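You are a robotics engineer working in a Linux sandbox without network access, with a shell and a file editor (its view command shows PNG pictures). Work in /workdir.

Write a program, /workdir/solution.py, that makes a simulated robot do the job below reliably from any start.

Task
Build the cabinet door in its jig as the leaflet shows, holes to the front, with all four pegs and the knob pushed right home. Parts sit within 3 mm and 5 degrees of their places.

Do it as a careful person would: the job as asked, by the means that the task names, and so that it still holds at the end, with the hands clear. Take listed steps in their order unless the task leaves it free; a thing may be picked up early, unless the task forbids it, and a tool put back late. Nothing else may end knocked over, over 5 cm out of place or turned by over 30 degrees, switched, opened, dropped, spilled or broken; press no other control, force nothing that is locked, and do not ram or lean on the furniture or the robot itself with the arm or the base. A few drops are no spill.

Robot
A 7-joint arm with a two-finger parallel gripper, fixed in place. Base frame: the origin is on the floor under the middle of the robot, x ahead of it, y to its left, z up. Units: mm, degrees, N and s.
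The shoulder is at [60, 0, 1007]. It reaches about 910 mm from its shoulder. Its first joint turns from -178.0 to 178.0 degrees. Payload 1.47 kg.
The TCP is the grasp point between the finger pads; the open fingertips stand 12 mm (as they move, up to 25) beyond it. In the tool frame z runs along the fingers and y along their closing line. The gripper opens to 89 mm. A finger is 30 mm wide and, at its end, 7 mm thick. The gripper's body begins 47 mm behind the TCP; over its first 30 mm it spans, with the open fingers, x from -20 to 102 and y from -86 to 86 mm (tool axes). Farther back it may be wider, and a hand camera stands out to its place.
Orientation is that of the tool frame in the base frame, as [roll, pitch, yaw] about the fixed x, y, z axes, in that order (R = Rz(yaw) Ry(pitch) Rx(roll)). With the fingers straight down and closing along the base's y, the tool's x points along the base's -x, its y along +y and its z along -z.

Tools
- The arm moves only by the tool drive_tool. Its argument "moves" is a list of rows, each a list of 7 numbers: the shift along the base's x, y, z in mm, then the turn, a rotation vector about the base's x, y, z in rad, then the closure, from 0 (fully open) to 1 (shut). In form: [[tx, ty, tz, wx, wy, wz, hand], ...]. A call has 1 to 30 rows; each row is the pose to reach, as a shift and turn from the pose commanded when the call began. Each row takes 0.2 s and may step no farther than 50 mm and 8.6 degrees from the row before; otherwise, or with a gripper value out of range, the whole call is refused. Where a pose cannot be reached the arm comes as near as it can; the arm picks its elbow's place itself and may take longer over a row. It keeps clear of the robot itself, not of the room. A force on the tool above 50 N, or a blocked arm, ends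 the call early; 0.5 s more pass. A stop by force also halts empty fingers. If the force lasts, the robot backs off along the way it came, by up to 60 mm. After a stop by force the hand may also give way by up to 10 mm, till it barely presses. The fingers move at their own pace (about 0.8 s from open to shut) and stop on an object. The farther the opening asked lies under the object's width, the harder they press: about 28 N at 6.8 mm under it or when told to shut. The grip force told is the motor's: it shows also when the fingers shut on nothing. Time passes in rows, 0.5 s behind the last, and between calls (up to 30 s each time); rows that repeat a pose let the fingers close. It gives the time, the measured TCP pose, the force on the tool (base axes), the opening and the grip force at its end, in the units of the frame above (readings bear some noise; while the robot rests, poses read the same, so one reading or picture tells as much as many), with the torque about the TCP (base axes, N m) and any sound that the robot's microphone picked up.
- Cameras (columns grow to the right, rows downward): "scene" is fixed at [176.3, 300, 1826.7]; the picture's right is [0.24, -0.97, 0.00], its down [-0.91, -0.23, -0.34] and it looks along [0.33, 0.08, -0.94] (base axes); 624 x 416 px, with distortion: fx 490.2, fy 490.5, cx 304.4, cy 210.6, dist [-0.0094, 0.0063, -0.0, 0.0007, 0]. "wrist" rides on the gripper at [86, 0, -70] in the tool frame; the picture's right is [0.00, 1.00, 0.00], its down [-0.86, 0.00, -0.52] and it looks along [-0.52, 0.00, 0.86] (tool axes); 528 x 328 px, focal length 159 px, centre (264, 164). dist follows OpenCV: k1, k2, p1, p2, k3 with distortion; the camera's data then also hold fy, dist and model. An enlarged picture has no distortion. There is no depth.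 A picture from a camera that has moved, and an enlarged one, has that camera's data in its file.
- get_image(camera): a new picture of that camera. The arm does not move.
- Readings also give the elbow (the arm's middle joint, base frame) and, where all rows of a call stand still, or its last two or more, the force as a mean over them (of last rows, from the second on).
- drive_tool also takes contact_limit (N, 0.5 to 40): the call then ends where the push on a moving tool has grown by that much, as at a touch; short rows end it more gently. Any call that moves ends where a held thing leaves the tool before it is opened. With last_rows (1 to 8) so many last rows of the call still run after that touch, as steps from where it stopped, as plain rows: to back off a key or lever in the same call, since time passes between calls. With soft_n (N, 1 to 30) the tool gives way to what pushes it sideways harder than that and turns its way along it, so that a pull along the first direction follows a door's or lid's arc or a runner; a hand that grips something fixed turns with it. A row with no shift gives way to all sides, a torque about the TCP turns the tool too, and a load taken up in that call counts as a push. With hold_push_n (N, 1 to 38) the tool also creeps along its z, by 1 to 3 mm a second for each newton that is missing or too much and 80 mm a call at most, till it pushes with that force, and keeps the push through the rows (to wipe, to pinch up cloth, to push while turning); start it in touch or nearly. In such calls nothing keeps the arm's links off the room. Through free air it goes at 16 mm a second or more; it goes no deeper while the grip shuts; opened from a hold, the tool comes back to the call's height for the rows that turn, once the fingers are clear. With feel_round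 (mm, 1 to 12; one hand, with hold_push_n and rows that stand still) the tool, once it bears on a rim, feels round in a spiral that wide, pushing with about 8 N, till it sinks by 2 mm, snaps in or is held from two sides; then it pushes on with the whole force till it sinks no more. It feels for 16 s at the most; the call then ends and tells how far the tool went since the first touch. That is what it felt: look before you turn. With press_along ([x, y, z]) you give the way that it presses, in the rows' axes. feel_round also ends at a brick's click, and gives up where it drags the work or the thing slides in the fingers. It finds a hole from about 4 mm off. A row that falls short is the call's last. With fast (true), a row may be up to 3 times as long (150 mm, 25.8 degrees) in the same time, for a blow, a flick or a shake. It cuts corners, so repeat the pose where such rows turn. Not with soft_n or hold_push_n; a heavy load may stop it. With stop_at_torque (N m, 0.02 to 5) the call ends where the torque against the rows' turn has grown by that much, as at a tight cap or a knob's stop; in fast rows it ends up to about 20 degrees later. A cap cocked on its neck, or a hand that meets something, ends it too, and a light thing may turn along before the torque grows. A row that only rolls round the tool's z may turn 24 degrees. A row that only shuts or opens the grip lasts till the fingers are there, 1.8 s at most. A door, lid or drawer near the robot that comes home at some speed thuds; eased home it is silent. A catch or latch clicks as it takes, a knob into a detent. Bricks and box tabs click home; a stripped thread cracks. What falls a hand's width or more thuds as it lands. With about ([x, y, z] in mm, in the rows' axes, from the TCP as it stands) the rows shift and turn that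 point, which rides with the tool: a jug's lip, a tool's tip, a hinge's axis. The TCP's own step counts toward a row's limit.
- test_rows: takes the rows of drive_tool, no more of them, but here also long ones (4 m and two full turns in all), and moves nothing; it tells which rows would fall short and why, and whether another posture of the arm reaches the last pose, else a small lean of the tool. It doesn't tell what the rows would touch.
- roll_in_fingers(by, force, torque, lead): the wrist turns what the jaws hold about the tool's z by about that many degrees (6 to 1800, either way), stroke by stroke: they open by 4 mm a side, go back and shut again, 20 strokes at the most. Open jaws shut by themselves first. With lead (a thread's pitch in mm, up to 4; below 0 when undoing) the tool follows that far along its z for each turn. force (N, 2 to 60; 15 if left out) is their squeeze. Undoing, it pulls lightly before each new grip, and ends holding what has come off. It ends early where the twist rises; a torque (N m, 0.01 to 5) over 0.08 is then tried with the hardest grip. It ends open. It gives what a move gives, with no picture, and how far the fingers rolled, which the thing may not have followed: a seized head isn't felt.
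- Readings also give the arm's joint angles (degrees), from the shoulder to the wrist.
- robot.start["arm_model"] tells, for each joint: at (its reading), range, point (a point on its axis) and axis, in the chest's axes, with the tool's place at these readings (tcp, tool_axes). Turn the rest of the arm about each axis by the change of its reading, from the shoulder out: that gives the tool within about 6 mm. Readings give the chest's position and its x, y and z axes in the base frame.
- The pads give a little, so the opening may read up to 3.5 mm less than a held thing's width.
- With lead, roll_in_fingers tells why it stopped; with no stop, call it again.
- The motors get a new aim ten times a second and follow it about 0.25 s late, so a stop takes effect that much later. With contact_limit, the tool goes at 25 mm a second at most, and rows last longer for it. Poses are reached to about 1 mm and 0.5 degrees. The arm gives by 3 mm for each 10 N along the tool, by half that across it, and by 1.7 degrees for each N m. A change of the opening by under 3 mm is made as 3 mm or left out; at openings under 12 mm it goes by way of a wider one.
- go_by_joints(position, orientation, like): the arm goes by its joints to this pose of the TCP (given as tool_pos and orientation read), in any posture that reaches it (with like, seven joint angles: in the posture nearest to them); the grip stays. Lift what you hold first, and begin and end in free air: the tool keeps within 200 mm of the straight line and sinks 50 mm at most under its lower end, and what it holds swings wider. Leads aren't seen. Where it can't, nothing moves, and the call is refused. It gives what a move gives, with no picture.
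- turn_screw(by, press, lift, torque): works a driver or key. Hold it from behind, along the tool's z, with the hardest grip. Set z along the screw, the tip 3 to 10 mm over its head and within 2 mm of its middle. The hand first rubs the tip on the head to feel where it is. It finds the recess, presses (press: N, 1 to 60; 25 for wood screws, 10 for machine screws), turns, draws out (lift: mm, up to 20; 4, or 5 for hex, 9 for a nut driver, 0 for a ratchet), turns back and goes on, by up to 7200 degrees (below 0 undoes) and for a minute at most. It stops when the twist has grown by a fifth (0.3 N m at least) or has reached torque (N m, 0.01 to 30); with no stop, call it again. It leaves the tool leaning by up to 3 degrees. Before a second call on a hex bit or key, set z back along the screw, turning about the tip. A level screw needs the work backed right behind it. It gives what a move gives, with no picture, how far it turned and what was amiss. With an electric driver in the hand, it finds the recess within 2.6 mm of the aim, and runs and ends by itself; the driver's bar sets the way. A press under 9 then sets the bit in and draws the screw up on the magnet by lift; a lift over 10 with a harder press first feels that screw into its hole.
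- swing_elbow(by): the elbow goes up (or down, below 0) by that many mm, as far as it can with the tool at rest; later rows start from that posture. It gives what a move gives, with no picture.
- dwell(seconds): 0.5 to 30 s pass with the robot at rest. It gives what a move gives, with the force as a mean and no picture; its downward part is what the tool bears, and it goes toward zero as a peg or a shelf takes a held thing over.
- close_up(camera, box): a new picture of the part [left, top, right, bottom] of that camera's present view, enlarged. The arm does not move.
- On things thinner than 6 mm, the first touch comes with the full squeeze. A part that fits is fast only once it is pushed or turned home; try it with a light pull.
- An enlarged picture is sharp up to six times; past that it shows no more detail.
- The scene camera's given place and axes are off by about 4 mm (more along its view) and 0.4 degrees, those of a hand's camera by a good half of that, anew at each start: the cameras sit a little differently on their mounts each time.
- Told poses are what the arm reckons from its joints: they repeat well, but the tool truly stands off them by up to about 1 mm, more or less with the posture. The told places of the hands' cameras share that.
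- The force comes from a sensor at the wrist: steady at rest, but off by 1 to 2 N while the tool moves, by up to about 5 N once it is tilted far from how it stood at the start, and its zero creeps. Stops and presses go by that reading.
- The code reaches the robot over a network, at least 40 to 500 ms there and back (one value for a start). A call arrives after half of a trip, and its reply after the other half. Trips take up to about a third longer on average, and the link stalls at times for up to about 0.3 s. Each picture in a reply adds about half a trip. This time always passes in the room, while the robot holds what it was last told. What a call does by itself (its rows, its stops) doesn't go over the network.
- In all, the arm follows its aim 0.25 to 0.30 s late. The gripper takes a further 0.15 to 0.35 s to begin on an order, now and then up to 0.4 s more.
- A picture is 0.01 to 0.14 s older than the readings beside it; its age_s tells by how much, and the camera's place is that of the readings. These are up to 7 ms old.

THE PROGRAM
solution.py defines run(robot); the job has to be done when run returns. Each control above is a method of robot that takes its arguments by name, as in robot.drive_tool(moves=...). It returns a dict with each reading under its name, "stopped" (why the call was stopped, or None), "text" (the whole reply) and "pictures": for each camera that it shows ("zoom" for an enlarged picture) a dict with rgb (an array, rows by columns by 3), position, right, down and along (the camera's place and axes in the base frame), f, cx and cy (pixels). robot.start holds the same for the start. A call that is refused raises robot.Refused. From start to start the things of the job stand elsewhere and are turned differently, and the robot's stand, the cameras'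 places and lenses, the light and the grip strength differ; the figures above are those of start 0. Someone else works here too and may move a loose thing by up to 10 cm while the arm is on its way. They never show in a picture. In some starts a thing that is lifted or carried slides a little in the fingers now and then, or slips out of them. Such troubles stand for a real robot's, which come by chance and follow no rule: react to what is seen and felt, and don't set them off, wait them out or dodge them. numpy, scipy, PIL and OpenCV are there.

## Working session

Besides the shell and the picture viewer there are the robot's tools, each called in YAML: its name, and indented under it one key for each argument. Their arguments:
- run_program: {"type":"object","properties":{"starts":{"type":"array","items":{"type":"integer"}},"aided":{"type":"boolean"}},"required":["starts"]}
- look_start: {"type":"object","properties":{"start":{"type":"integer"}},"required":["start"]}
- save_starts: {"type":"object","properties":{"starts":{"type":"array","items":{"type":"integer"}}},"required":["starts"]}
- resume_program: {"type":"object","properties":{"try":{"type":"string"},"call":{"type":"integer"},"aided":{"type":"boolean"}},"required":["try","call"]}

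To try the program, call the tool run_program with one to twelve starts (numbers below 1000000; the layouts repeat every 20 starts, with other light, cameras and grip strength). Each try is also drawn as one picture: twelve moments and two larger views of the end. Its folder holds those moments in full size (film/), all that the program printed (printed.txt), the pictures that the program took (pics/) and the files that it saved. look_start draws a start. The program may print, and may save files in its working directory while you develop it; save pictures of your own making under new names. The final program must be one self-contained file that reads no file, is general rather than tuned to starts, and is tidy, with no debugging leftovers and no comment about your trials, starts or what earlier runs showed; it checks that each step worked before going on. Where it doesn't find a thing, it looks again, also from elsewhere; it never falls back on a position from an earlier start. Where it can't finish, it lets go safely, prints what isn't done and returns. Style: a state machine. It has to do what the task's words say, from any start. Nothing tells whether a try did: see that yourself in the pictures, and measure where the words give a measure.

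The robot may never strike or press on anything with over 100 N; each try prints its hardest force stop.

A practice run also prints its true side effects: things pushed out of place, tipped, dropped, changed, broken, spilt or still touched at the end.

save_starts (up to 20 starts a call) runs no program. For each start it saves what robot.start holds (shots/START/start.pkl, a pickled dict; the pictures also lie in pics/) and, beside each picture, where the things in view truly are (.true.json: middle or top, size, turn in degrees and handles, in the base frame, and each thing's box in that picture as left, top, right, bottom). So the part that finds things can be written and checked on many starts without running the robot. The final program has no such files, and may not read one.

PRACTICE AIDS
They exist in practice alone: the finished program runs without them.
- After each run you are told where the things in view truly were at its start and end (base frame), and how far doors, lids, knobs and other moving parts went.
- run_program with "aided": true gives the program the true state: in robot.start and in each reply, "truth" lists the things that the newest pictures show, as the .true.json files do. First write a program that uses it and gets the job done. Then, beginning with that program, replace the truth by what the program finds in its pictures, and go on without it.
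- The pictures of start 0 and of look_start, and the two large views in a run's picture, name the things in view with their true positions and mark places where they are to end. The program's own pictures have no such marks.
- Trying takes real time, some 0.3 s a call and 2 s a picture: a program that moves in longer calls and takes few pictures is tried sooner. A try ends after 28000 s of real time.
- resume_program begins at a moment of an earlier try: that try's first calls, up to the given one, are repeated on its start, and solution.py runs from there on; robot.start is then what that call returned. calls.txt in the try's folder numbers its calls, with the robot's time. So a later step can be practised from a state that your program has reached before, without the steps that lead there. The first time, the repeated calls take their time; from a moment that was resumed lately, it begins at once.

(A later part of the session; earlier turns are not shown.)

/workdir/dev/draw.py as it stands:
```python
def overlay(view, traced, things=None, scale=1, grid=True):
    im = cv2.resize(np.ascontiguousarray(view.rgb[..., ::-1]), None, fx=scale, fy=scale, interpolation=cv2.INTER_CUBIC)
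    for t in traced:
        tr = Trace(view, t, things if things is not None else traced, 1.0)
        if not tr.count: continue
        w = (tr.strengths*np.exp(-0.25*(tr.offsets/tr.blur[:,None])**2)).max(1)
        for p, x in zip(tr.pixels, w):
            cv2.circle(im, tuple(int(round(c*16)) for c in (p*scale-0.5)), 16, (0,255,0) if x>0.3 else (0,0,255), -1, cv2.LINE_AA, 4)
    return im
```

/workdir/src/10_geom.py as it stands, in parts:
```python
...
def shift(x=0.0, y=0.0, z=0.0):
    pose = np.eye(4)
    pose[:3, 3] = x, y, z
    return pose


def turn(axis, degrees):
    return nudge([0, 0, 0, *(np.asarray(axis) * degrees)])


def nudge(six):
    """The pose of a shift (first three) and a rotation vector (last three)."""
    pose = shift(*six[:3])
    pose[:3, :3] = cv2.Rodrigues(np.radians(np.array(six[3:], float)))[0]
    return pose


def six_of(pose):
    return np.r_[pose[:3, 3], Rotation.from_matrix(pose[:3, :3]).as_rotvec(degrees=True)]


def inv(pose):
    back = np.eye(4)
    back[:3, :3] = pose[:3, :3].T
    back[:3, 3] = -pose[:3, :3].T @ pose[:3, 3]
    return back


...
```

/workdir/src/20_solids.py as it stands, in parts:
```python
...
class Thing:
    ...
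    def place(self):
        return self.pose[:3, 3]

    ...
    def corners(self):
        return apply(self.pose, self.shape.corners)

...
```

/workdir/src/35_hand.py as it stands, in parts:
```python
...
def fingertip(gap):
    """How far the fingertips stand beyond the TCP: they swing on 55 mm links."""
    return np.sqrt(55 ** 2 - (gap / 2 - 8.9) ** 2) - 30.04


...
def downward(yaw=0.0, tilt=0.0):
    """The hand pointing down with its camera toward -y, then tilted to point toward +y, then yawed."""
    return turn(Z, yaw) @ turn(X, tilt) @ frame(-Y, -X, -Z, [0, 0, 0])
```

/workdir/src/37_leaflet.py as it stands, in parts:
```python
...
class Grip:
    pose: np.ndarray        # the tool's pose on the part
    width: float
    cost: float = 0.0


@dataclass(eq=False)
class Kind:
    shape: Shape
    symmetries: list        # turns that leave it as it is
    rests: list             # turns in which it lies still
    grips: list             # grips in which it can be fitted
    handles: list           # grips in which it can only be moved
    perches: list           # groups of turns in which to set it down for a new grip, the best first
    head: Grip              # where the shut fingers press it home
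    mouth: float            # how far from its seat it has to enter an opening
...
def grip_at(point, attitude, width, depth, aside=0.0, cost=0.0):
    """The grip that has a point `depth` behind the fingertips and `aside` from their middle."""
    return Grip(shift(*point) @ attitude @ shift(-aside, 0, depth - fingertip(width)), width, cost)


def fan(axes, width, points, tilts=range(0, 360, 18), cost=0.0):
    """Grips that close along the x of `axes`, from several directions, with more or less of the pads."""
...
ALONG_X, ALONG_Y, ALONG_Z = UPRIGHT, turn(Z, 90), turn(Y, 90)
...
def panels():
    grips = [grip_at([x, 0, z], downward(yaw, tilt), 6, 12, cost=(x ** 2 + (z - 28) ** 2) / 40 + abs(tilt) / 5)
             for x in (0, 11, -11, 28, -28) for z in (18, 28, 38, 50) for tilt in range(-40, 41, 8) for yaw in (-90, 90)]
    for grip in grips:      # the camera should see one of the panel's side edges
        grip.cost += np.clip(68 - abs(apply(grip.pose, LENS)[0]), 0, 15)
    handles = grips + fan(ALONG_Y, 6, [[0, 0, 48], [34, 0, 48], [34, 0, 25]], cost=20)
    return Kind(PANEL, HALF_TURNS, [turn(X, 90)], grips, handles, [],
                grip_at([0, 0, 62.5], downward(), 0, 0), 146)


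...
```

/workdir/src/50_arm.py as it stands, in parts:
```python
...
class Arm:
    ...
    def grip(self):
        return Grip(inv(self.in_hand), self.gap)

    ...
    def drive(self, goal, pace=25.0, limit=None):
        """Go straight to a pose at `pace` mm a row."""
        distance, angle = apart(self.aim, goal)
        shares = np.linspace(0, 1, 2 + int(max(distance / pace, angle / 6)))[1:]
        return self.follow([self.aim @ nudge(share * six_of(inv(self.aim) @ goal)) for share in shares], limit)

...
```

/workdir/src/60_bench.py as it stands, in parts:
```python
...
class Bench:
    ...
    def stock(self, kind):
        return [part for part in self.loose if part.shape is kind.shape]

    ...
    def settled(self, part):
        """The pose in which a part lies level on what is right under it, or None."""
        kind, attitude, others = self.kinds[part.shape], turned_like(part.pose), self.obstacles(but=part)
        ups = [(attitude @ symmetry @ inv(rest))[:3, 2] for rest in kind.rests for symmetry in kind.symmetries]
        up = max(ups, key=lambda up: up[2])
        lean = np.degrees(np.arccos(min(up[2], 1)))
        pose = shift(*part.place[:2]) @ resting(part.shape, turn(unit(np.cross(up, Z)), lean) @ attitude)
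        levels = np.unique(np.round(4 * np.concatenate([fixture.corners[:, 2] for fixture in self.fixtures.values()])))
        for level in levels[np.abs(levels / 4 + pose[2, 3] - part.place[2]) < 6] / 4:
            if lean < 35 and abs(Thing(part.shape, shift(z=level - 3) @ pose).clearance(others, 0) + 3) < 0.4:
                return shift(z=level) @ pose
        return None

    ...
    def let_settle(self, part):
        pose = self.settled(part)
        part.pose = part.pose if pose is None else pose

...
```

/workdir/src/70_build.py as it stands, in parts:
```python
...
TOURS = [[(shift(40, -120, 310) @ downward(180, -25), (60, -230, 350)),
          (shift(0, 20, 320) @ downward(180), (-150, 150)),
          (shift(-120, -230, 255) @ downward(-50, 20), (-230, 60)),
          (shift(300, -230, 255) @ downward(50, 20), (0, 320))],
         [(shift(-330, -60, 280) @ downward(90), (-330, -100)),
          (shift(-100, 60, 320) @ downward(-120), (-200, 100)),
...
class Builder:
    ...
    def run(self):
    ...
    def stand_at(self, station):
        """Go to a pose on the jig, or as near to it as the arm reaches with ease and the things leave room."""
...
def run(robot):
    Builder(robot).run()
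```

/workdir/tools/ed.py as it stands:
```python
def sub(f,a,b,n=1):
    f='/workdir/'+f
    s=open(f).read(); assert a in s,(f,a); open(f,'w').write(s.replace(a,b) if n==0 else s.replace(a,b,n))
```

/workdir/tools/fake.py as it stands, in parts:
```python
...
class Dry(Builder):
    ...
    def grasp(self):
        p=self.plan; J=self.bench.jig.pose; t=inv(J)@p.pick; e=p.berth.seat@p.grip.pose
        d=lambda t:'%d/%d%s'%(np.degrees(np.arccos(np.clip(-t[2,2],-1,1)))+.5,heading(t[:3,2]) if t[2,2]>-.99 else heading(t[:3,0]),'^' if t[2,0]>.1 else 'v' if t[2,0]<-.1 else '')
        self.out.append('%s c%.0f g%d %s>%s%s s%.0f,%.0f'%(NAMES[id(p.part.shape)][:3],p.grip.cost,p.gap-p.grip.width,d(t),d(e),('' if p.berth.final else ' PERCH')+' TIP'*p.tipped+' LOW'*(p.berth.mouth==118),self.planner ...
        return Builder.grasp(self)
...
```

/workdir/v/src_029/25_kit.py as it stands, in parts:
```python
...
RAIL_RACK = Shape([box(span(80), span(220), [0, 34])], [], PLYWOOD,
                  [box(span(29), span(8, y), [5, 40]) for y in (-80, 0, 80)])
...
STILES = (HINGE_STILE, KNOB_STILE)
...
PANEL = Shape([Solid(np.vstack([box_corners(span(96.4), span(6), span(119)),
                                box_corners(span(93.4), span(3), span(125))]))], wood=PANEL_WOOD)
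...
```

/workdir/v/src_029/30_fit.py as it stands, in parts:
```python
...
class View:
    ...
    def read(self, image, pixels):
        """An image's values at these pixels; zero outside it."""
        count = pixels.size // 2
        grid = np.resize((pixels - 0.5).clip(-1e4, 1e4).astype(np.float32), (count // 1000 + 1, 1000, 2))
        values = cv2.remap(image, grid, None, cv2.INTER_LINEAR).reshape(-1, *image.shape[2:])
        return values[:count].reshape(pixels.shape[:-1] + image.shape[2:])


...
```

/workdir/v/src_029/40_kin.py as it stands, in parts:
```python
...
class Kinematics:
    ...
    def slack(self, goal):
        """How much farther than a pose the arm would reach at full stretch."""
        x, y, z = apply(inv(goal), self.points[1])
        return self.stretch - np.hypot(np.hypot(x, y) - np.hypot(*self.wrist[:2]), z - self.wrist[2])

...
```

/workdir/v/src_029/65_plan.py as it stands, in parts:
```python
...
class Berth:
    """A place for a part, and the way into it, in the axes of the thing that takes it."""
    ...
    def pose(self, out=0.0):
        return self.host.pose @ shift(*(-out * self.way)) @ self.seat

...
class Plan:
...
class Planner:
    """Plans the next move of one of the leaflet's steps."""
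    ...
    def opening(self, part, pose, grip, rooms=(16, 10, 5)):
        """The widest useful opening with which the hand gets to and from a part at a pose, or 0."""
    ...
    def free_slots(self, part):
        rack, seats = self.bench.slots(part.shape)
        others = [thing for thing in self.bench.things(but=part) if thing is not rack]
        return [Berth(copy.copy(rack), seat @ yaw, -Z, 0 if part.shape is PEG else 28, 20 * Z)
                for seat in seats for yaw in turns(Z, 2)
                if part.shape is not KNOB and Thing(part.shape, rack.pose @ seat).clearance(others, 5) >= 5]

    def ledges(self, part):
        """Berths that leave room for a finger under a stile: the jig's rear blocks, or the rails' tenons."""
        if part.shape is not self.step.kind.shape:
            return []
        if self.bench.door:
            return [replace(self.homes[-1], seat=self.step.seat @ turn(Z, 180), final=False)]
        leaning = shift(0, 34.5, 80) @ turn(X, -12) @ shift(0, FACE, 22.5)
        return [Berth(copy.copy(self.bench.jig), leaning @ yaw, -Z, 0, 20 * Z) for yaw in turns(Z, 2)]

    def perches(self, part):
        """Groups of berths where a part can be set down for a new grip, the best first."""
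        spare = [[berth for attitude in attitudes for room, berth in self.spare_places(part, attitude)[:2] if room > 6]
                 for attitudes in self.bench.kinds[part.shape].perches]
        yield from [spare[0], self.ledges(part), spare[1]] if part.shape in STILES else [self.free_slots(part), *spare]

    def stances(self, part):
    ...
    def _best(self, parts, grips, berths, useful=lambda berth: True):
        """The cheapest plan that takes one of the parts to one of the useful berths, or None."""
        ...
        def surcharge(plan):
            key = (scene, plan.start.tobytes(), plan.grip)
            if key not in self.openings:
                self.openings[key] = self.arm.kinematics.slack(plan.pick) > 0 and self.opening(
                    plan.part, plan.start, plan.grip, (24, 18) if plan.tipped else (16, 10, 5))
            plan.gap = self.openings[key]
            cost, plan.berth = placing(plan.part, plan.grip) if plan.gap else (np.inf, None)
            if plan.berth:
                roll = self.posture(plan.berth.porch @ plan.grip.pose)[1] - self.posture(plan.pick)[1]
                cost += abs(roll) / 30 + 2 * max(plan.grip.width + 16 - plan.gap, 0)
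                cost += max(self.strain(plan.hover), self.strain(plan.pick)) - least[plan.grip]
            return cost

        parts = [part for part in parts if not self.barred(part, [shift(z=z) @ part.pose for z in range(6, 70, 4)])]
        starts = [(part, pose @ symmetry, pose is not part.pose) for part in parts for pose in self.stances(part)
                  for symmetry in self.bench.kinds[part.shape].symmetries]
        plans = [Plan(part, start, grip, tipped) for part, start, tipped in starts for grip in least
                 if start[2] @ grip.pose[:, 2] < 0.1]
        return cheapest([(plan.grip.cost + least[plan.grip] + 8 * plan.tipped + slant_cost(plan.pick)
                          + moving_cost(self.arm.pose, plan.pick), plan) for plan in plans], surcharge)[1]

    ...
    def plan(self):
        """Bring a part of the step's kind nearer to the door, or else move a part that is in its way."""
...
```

```bash
cd /workdir && python3 - <<'E'
exec(open('tools/ed.py').read())
sub('src/37_leaflet.py',"""    cost: float = 0.0


@dataclass(eq=False)
class Kind:""","""    cost: float = 0.0
    skew: float = 0.0       # how far the part lies askew in the open fingers

    @functools.cached_property
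    def tip(self):
        \"\"\"How the part tips in the shut fingers as it is lifted.\"\"\"
        tips = self.pose @ shift(z=fingertip(self.width) - 3)
        return tips @ turn(X, self.skew) @ inv(tips)


@dataclass(eq=False)
class Kind:""")
sub('src/37_leaflet.py',"""    handles = grips + fan(ALONG_Y, 6, [[0, 0, 48], [34, 0, 48], [34, 0, 25]], cost=20)
""","""    rims = [(x, 62.5, tilt) for x in (0, 32) for tilt in (-25, 0, 25)]
    rims += [(45, 59, tilt) for tilt in (25, 45, 65)] + [(48, z, tilt) for z in (45, 30, 10) for tilt in (60, 90, 120)]
    handles = grips + [replace(grip_at([x, 0, z], downward(90 * side, tilt * side), 6, depth),
                               cost=400 / depth + skew ** 2 / 40, skew=skew)
                       for x, z, tilt in rims for side in SIDES for depth in (24, 15, 10)
                       for skew in (0, 20, -20, 35, -35, 48, -48)]
""")
sub('src/65_plan.py',"""                self.openings[key] = self.arm.kinematics.slack(plan.pick) > 0 and self.opening(
                    plan.part, plan.start, plan.grip, (24, 18) if plan.tipped else (16, 10, 5))
""","""                rooms = (44, 34, 26, 20) if plan.grip.skew else (24, 18) if plan.tipped else (16, 10, 5)
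                self.openings[key] = self.arm.kinematics.slack(plan.pick) > 0 and self.opening(
                    plan.part, plan.part.pose, Grip(inv(plan.part.pose) @ plan.pick, plan.grip.width), rooms)
""")
sub('src/65_plan.py',"""        plans = [Plan(part, start, grip, tipped) for part, start, tipped in starts for grip in least
                 if start[2] @ grip.pose[:, 2] < 0.1]""","""        plans = [Plan(part, start @ grip.tip, grip, tipped) for part, start, tipped in starts for grip in least
                 if start[2] @ grip.tip @ grip.pose[:, 2] < 0.1]""")
sub('src/65_plan.py',"""        \"\"\"Berths that leave room for a finger under a stile: the jig's rear blocks, or the rails' tenons.\"\"\"
        if part.shape is not self.step.kind.shape:
            return []
""","""        \"\"\"Berths that leave room for a finger under a part: the rails' empty rack, their tenons, or the jig's blocks.\"\"\"
        if part.shape is not self.step.kind.shape or part.shape not in (PANEL, *STILES):
            return []
        if part.shape is PANEL:
            leaning = shift(0, 42, 34) @ turn(X, -30) @ shift(0, -48, 3) @ turn(Z, 90) @ turn(X, 90)
            return [Berth(copy.copy(self.bench.fixtures[RAIL_RACK]), shift(y=y) @ leaning, -Z, 0, 20 * Z)
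                    for y in (-55, -15)]
""")
sub('src/65_plan.py',"""        yield from [spare[0], self.ledges(part), spare[1]] if part.shape in STILES else [self.free_slots(part), *spare]
""","""        yield spare.pop(0) if part.shape in STILES else self.free_slots(part)
        yield from [self.ledges(part), *spare]
""")
sub('src/60_bench.py',"""        for level in levels[np.abs(levels / 4 + pose[2, 3] - part.place[2]) < 6] / 4:
""","""        under = np.abs(levels / 4 + pose[2, 3] - part.place[2]) < 6
        for level in levels[under | (np.abs(levels / 4 - part.corners[:, 2].min()) < 1)] / 4:
""")
E
cat > tools/fallen.py <<'E'
# dry runs of the planner with a fallen panel
import sys
args=sys.argv[1:]; __name__='x'
exec(open('/workdir/tools/fake.py').read())
CASES=[(0,[150,-119,17,72,-88,-70],(-33,-168,-4)),(1,[-60,-38,57,0,-175,42],(11,-171,-1)),(1,[-106,-59,42,108,22,102],(11,-171,-1)),
(2,[-40,-98,29,-1,-152,-96],(-19,-148,-1)),(3,[114,-105,30,2,-151,-94],(-9,-151,0)),(3,[40,-85,23,50,-81,-49],(-9,-151,0)),
(5,[-76,-69,37,125,0,0],(5,-161,2)),(7,[194,-65,32,101,-39,-60],(6,-138,3)),(10,[9,-86,23,88,-52,-85],(-15,-163,-2)),
(12,[235,76,23,29,119,93],(3,-183,-3)),(12,[28,-56,48,127,-1,127],(3,-183,-3)),(18,[-60,-101,25,73,0,-5],(28,-180,-5)),
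(7,six_of(shift(65,-85,27)@turn(X,60)@turn(Y,90)),(6,-138,3)),(3,six_of(shift(-64,-108,32)@turn(X,63)),(-9,-147,0)),(10,[36,-98,3,90,0,0],(-15,-173,-2))]
def one(k,s=None):
    s0,six,(x,y,yaw)=CASES[k]; s=s0 if s is None else s
    b=Dry(s); J=b.bench.jig.pose; bench=b.bench
    for st in b.steps[:5]:
        part=bench.stock(st.kind)[0]; bench.loose.remove(part); part.pose=J@st.seat; st.part=part; st.done=True
    st=b.steps[5]; part=bench.stock(st.kind)[0]; part.pose=J@nudge(np.array(six,float))
    bench.stock(b.steps[6].kind)[0].pose=J@shift(x,y,22.5)@turn(Z,yaw)
    b.stand_at(TOURS[0][0][0]); t=time.time()
    def choose():
        if st.part or len(b.out)>6: return None
        return Builder.choose(b)
    def drag():
        p=b.plan; b.out.append('DRAG %s tool %s'%(((p.berth.pose()-p.start)[:3,3]@J[:3,:3]).round(),(inv(J)@p.pick)[:3,2].round(1))); b.arm.drive(p.hover); p.part.pose=p.berth.pose(); return choose
    b.choose=b.find_jig=choose; b.drag=drag; b.run()
    print(k,s,'%.0fs'%(time.time()-t),'OK' if st.part else 'FAIL','y%.0f'%b.r.low,' | '.join(b.out),flush=True)
for a in args: one(*map(int,a.split(',')))
E
sed -i "s/+' TIP'\*p.tipped/+' TIP'*p.tipped+(' SKEW%d@%s'%(p.grip.skew,p.grip.pose[[0,2],3].round()))*bool(p.grip.skew)/" tools/fake.py
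export OMP_NUM_THREADS=1; (timeout 550 python3 tools/fallen.py 0 2 4 6 8 10 12 14 > /tmp/o1 2>&1 & timeout 550 python3 tools/fallen.py 1 3 5 7 9 11 13 > /tmp/o2 2>&1; wait); cat /tmp/o1 /tmp/o2 | cut -c1-330
```

```text
0 0 42s OK y-121 PAN c47 g44 42/168>0/0 PERCH SKEW-35@[32. 63.] s0,0 | PAN c4 g16 8/0^>8/0^ s0,0
2 1 3s OK y-50 PAN c27 g26 59/165^>25/0v PERCH SKEW-20@[-0. 63.] s4,0 | PAN c0 g16 0/180>0/-180 s0,0
4 3 4s OK y-137 PAN c84 g44 16/96>0/0 PERCH SKEW-48@[ 0. 72.] s0,0 | PAN c0 g16 0/0>0/0 s0,0
OOR [ -9.3   74.72   7.03  31.77  32.53 120.04  44.96]
release: a pose is out of reach
RECOVER at right panel [318.94 -45.01 101.81]
6 5 7s FAIL y-68 DRAG [-18. -18.   0.] tool [ 0. -0. -1.] | PAN c74 g44 37/165v>60/180v PERCH SKEW48@[49. 30.] s4,8
8 10 2s OK y-74 PAN c84 g20 47/29^>0/0 PERCH SKEW48@[ 0. 72.] s5,0 | PAN c0 g16 0/0>0/0 s0,0
10 12 24s OK y-71 PAN c27 g44 67/157^>25/0v PERCH SKEW-20@[32. 63.] s4,0 | PAN c10 g16 24/0v>24/0v s0,0
12 7 4s OK y-101 PAN c57 g26 48/178^>25/180v PERCH SKEW35@[ 4. 71.] s1,0 | PAN c0 g16 0/0>0/0 s0,0
approach: there is no way to grip the right panel
RECOVER at right panel [  40.26 -119.81  309.74]
14 10 1s FAIL y0 
1 1 14s OK y-50 DRAG [ -0. -40.   0.] tool [-0.  0. -1.] | PAN c74 g44 21/90>0/-180 PERCH SKEW-48@[32. 63.] s0,0 | PAN c0 g16 0/180>0/-180 s0,0
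3 2 3s OK y-132 PAN c98 g44 17/91>0/-180 PERCH SKEW48@[32. 77.] s0,0 | PAN c0 g16 0/180>0/-180 s0,0
5 3 4s OK y-104 PAN c57 g20 47/175v>25/-180^ PERCH SKEW-35@[36. 71.] s0,0 | PAN c0 g16 0/180>0/-180 s0,0
7 7 3s OK y-71 PAN c47 g34 57/167^>25/0^ PERCH SKEW-35@[32. 63.] s1,0 | PAN c0 g16 0/0>0/0 s0,0
approach: there is no way to grip the right panel
RECOVER at right panel [235.19  34.8  124.52]
9 12 5s FAIL y0 DRAG [-0. 40.  0.] tool [ 0.   0.5 -0.9]
approach: there is no way to grip the right panel
RECOVER at right panel [  39.57 -120.05  309.4 ]
11 18 12s FAIL y0 
13 3 3s OK y-129 PAN c57 g44 28/90>0/0 PERCH SKEW-35@[32. 72.] s1,0 | PAN c0 g16 0/0>0/0 s0,0
```

```bash
cd /workdir && cat > /tmp/d.py <<'E'
import sys
A=sys.argv[1:]; sys.argv=['x']
exec(open('/workdir/tools/fallen.py').read())
for s in (18,1,12,10,0):
    k=11; s0,six,(x,y,yaw)=CASES[k]
    b=Dry(s); J=b.bench.jig.pose; bench=b.bench
    for st in b.steps[:5]:
        part=bench.stock(st.kind)[0]; bench.loose.remove(part); part.pose=J@st.seat; st.part=part; st.done=True
    st=b.steps[5]; part=bench.stock(st.kind)[0]; p0=part.pose=J@nudge(np.array(six,float))
    bench.stock(b.steps[6].kind)[0].pose=J@shift(x,y,22.5)@turn(Z,yaw)
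    P=Planner(b.arm,bench,st)
    pl=P._best([part],st.kind.handles,P.ledges(part)); print(s,'to ledge',pl and (pl.grip.cost,pl.grip.skew,pl.grip.pose[:3,3]))
    for be in P.ledges(part):
        part.pose=be.pose(); a=six_of(inv(J)@part.pose),part.corners[:,2].min(); bench.let_settle(part); 
        pl=P._best([part],st.kind.handles,P.free_slots(part))
        print(a,six_of(inv(J)@part.pose),pl and (pl.grip.cost,pl.grip.skew,(inv(J)@pl.pick)[:3,2]))
    part.pose=p0
E
OMP_NUM_THREADS=1 python3 /tmp/d.py
```

```text
18 to ledge None
(array([-245.  , -113.07,   60.6 ,   46.72,   80.93,   46.72]), np.float64(773.9000000000001)) [-245.   -113.07   37.     69.28   69.28   69.28] (57.29166666666667, 35, array([-0.82, -0.  , -0.57]))
(array([-245.  ,  -73.07,   60.6 ,   46.72,   80.93,   46.72]), np.float64(773.9000000000001)) [-245.    -73.07   37.     69.28   69.28   69.28] (57.29166666666667, 35, array([-0.82, -0.  , -0.57]))
1 to ledge None
(array([-245.  , -113.07,   60.6 ,   46.72,   80.93,   46.72]), np.float64(773.9000000000001)) [-245.   -113.07   37.     69.28   69.28   69.28] (36.66666666666667, 20, array([-0.94, -0.  , -0.34]))
(array([-245.  ,  -73.07,   60.6 ,   46.72,   80.93,   46.72]), np.float64(773.9000000000001)) [-245.    -73.07   37.     69.28   69.28   69.28] (36.66666666666667, 20, array([-0.94, -0.  , -0.34]))
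12 to ledge None
(array([-245.  , -113.07,   60.6 ,   46.72,   80.93,   46.72]), np.float64(773.9000000000001)) [-245.   -113.07   37.     69.28   69.28   69.28] (57.29166666666667, -35, array([ 0.82, -0.  , -0.57]))
(array([-245.  ,  -73.07,   60.6 ,   46.72,   80.93,   46.72]), np.float64(773.9000000000001)) [-245.    -73.07   37.     69.28   69.28   69.28] (36.66666666666667, -20, array([ 0.85,  0.4 , -0.34]))
10 to ledge None
(array([-245.  , -113.07,   60.6 ,   46.72,   80.93,   46.72]), np.float64(773.9000000000001)) [-245.   -113.07   37.     69.28   69.28   69.28] (36.66666666666667, -20, array([ 0.85,  0.4 , -0.34]))
(array([-245.  ,  -73.07,   60.6 ,   46.72,   80.93,   46.72]), np.float64(773.9000000000001)) [-245.    -73.07   37.     69.28   69.28   69.28] (36.66666666666667, 20, array([-0.94, -0.  , -0.34]))
0 to ledge None
(array([-245.  , -113.07,   60.6 ,   46.72,   80.93,   46.72]), np.float64(773.9000000000001)) [-245.   -113.07   37.     69.28   69.28   69.28] (57.29166666666667, 35, array([-0.82, -0.  , -0.57]))
(array([-245.  ,  -73.07,   60.6 ,   46.72,   80.93,   46.72]), np.float64(773.9000000000001)) [-245.    -73.07   37.     69.28   69.28   69.28] (57.29166666666667, 35, array([-0.82, -0.  , -0.57]))
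```

```bash
cd /workdir && wc -l src/* && cat mk.sh
```

```text
    77 src/10_geom.py
   151 src/20_solids.py
    81 src/25_kit.py
   216 src/30_fit.py
   165 src/32_spot.py
    39 src/35_hand.py
   142 src/37_leaflet.py
    97 src/40_kin.py
   248 src/50_arm.py
   181 src/60_bench.py
   331 src/65_plan.py
   458 src/70_build.py
  2186 total
#!/bin/sh
# ./mk.sh dev [extra files] -> traced build; ./mk.sh -> final build
cd /workdir
if [ "$1" = dev ]; then shift; cat src/*.py dev/draw.py dev/trace.py "$@" > solution.py; else cat src/*.py > solution.py; fi
python3 -m py_compile solution.py && rm -rf __pycache__
```

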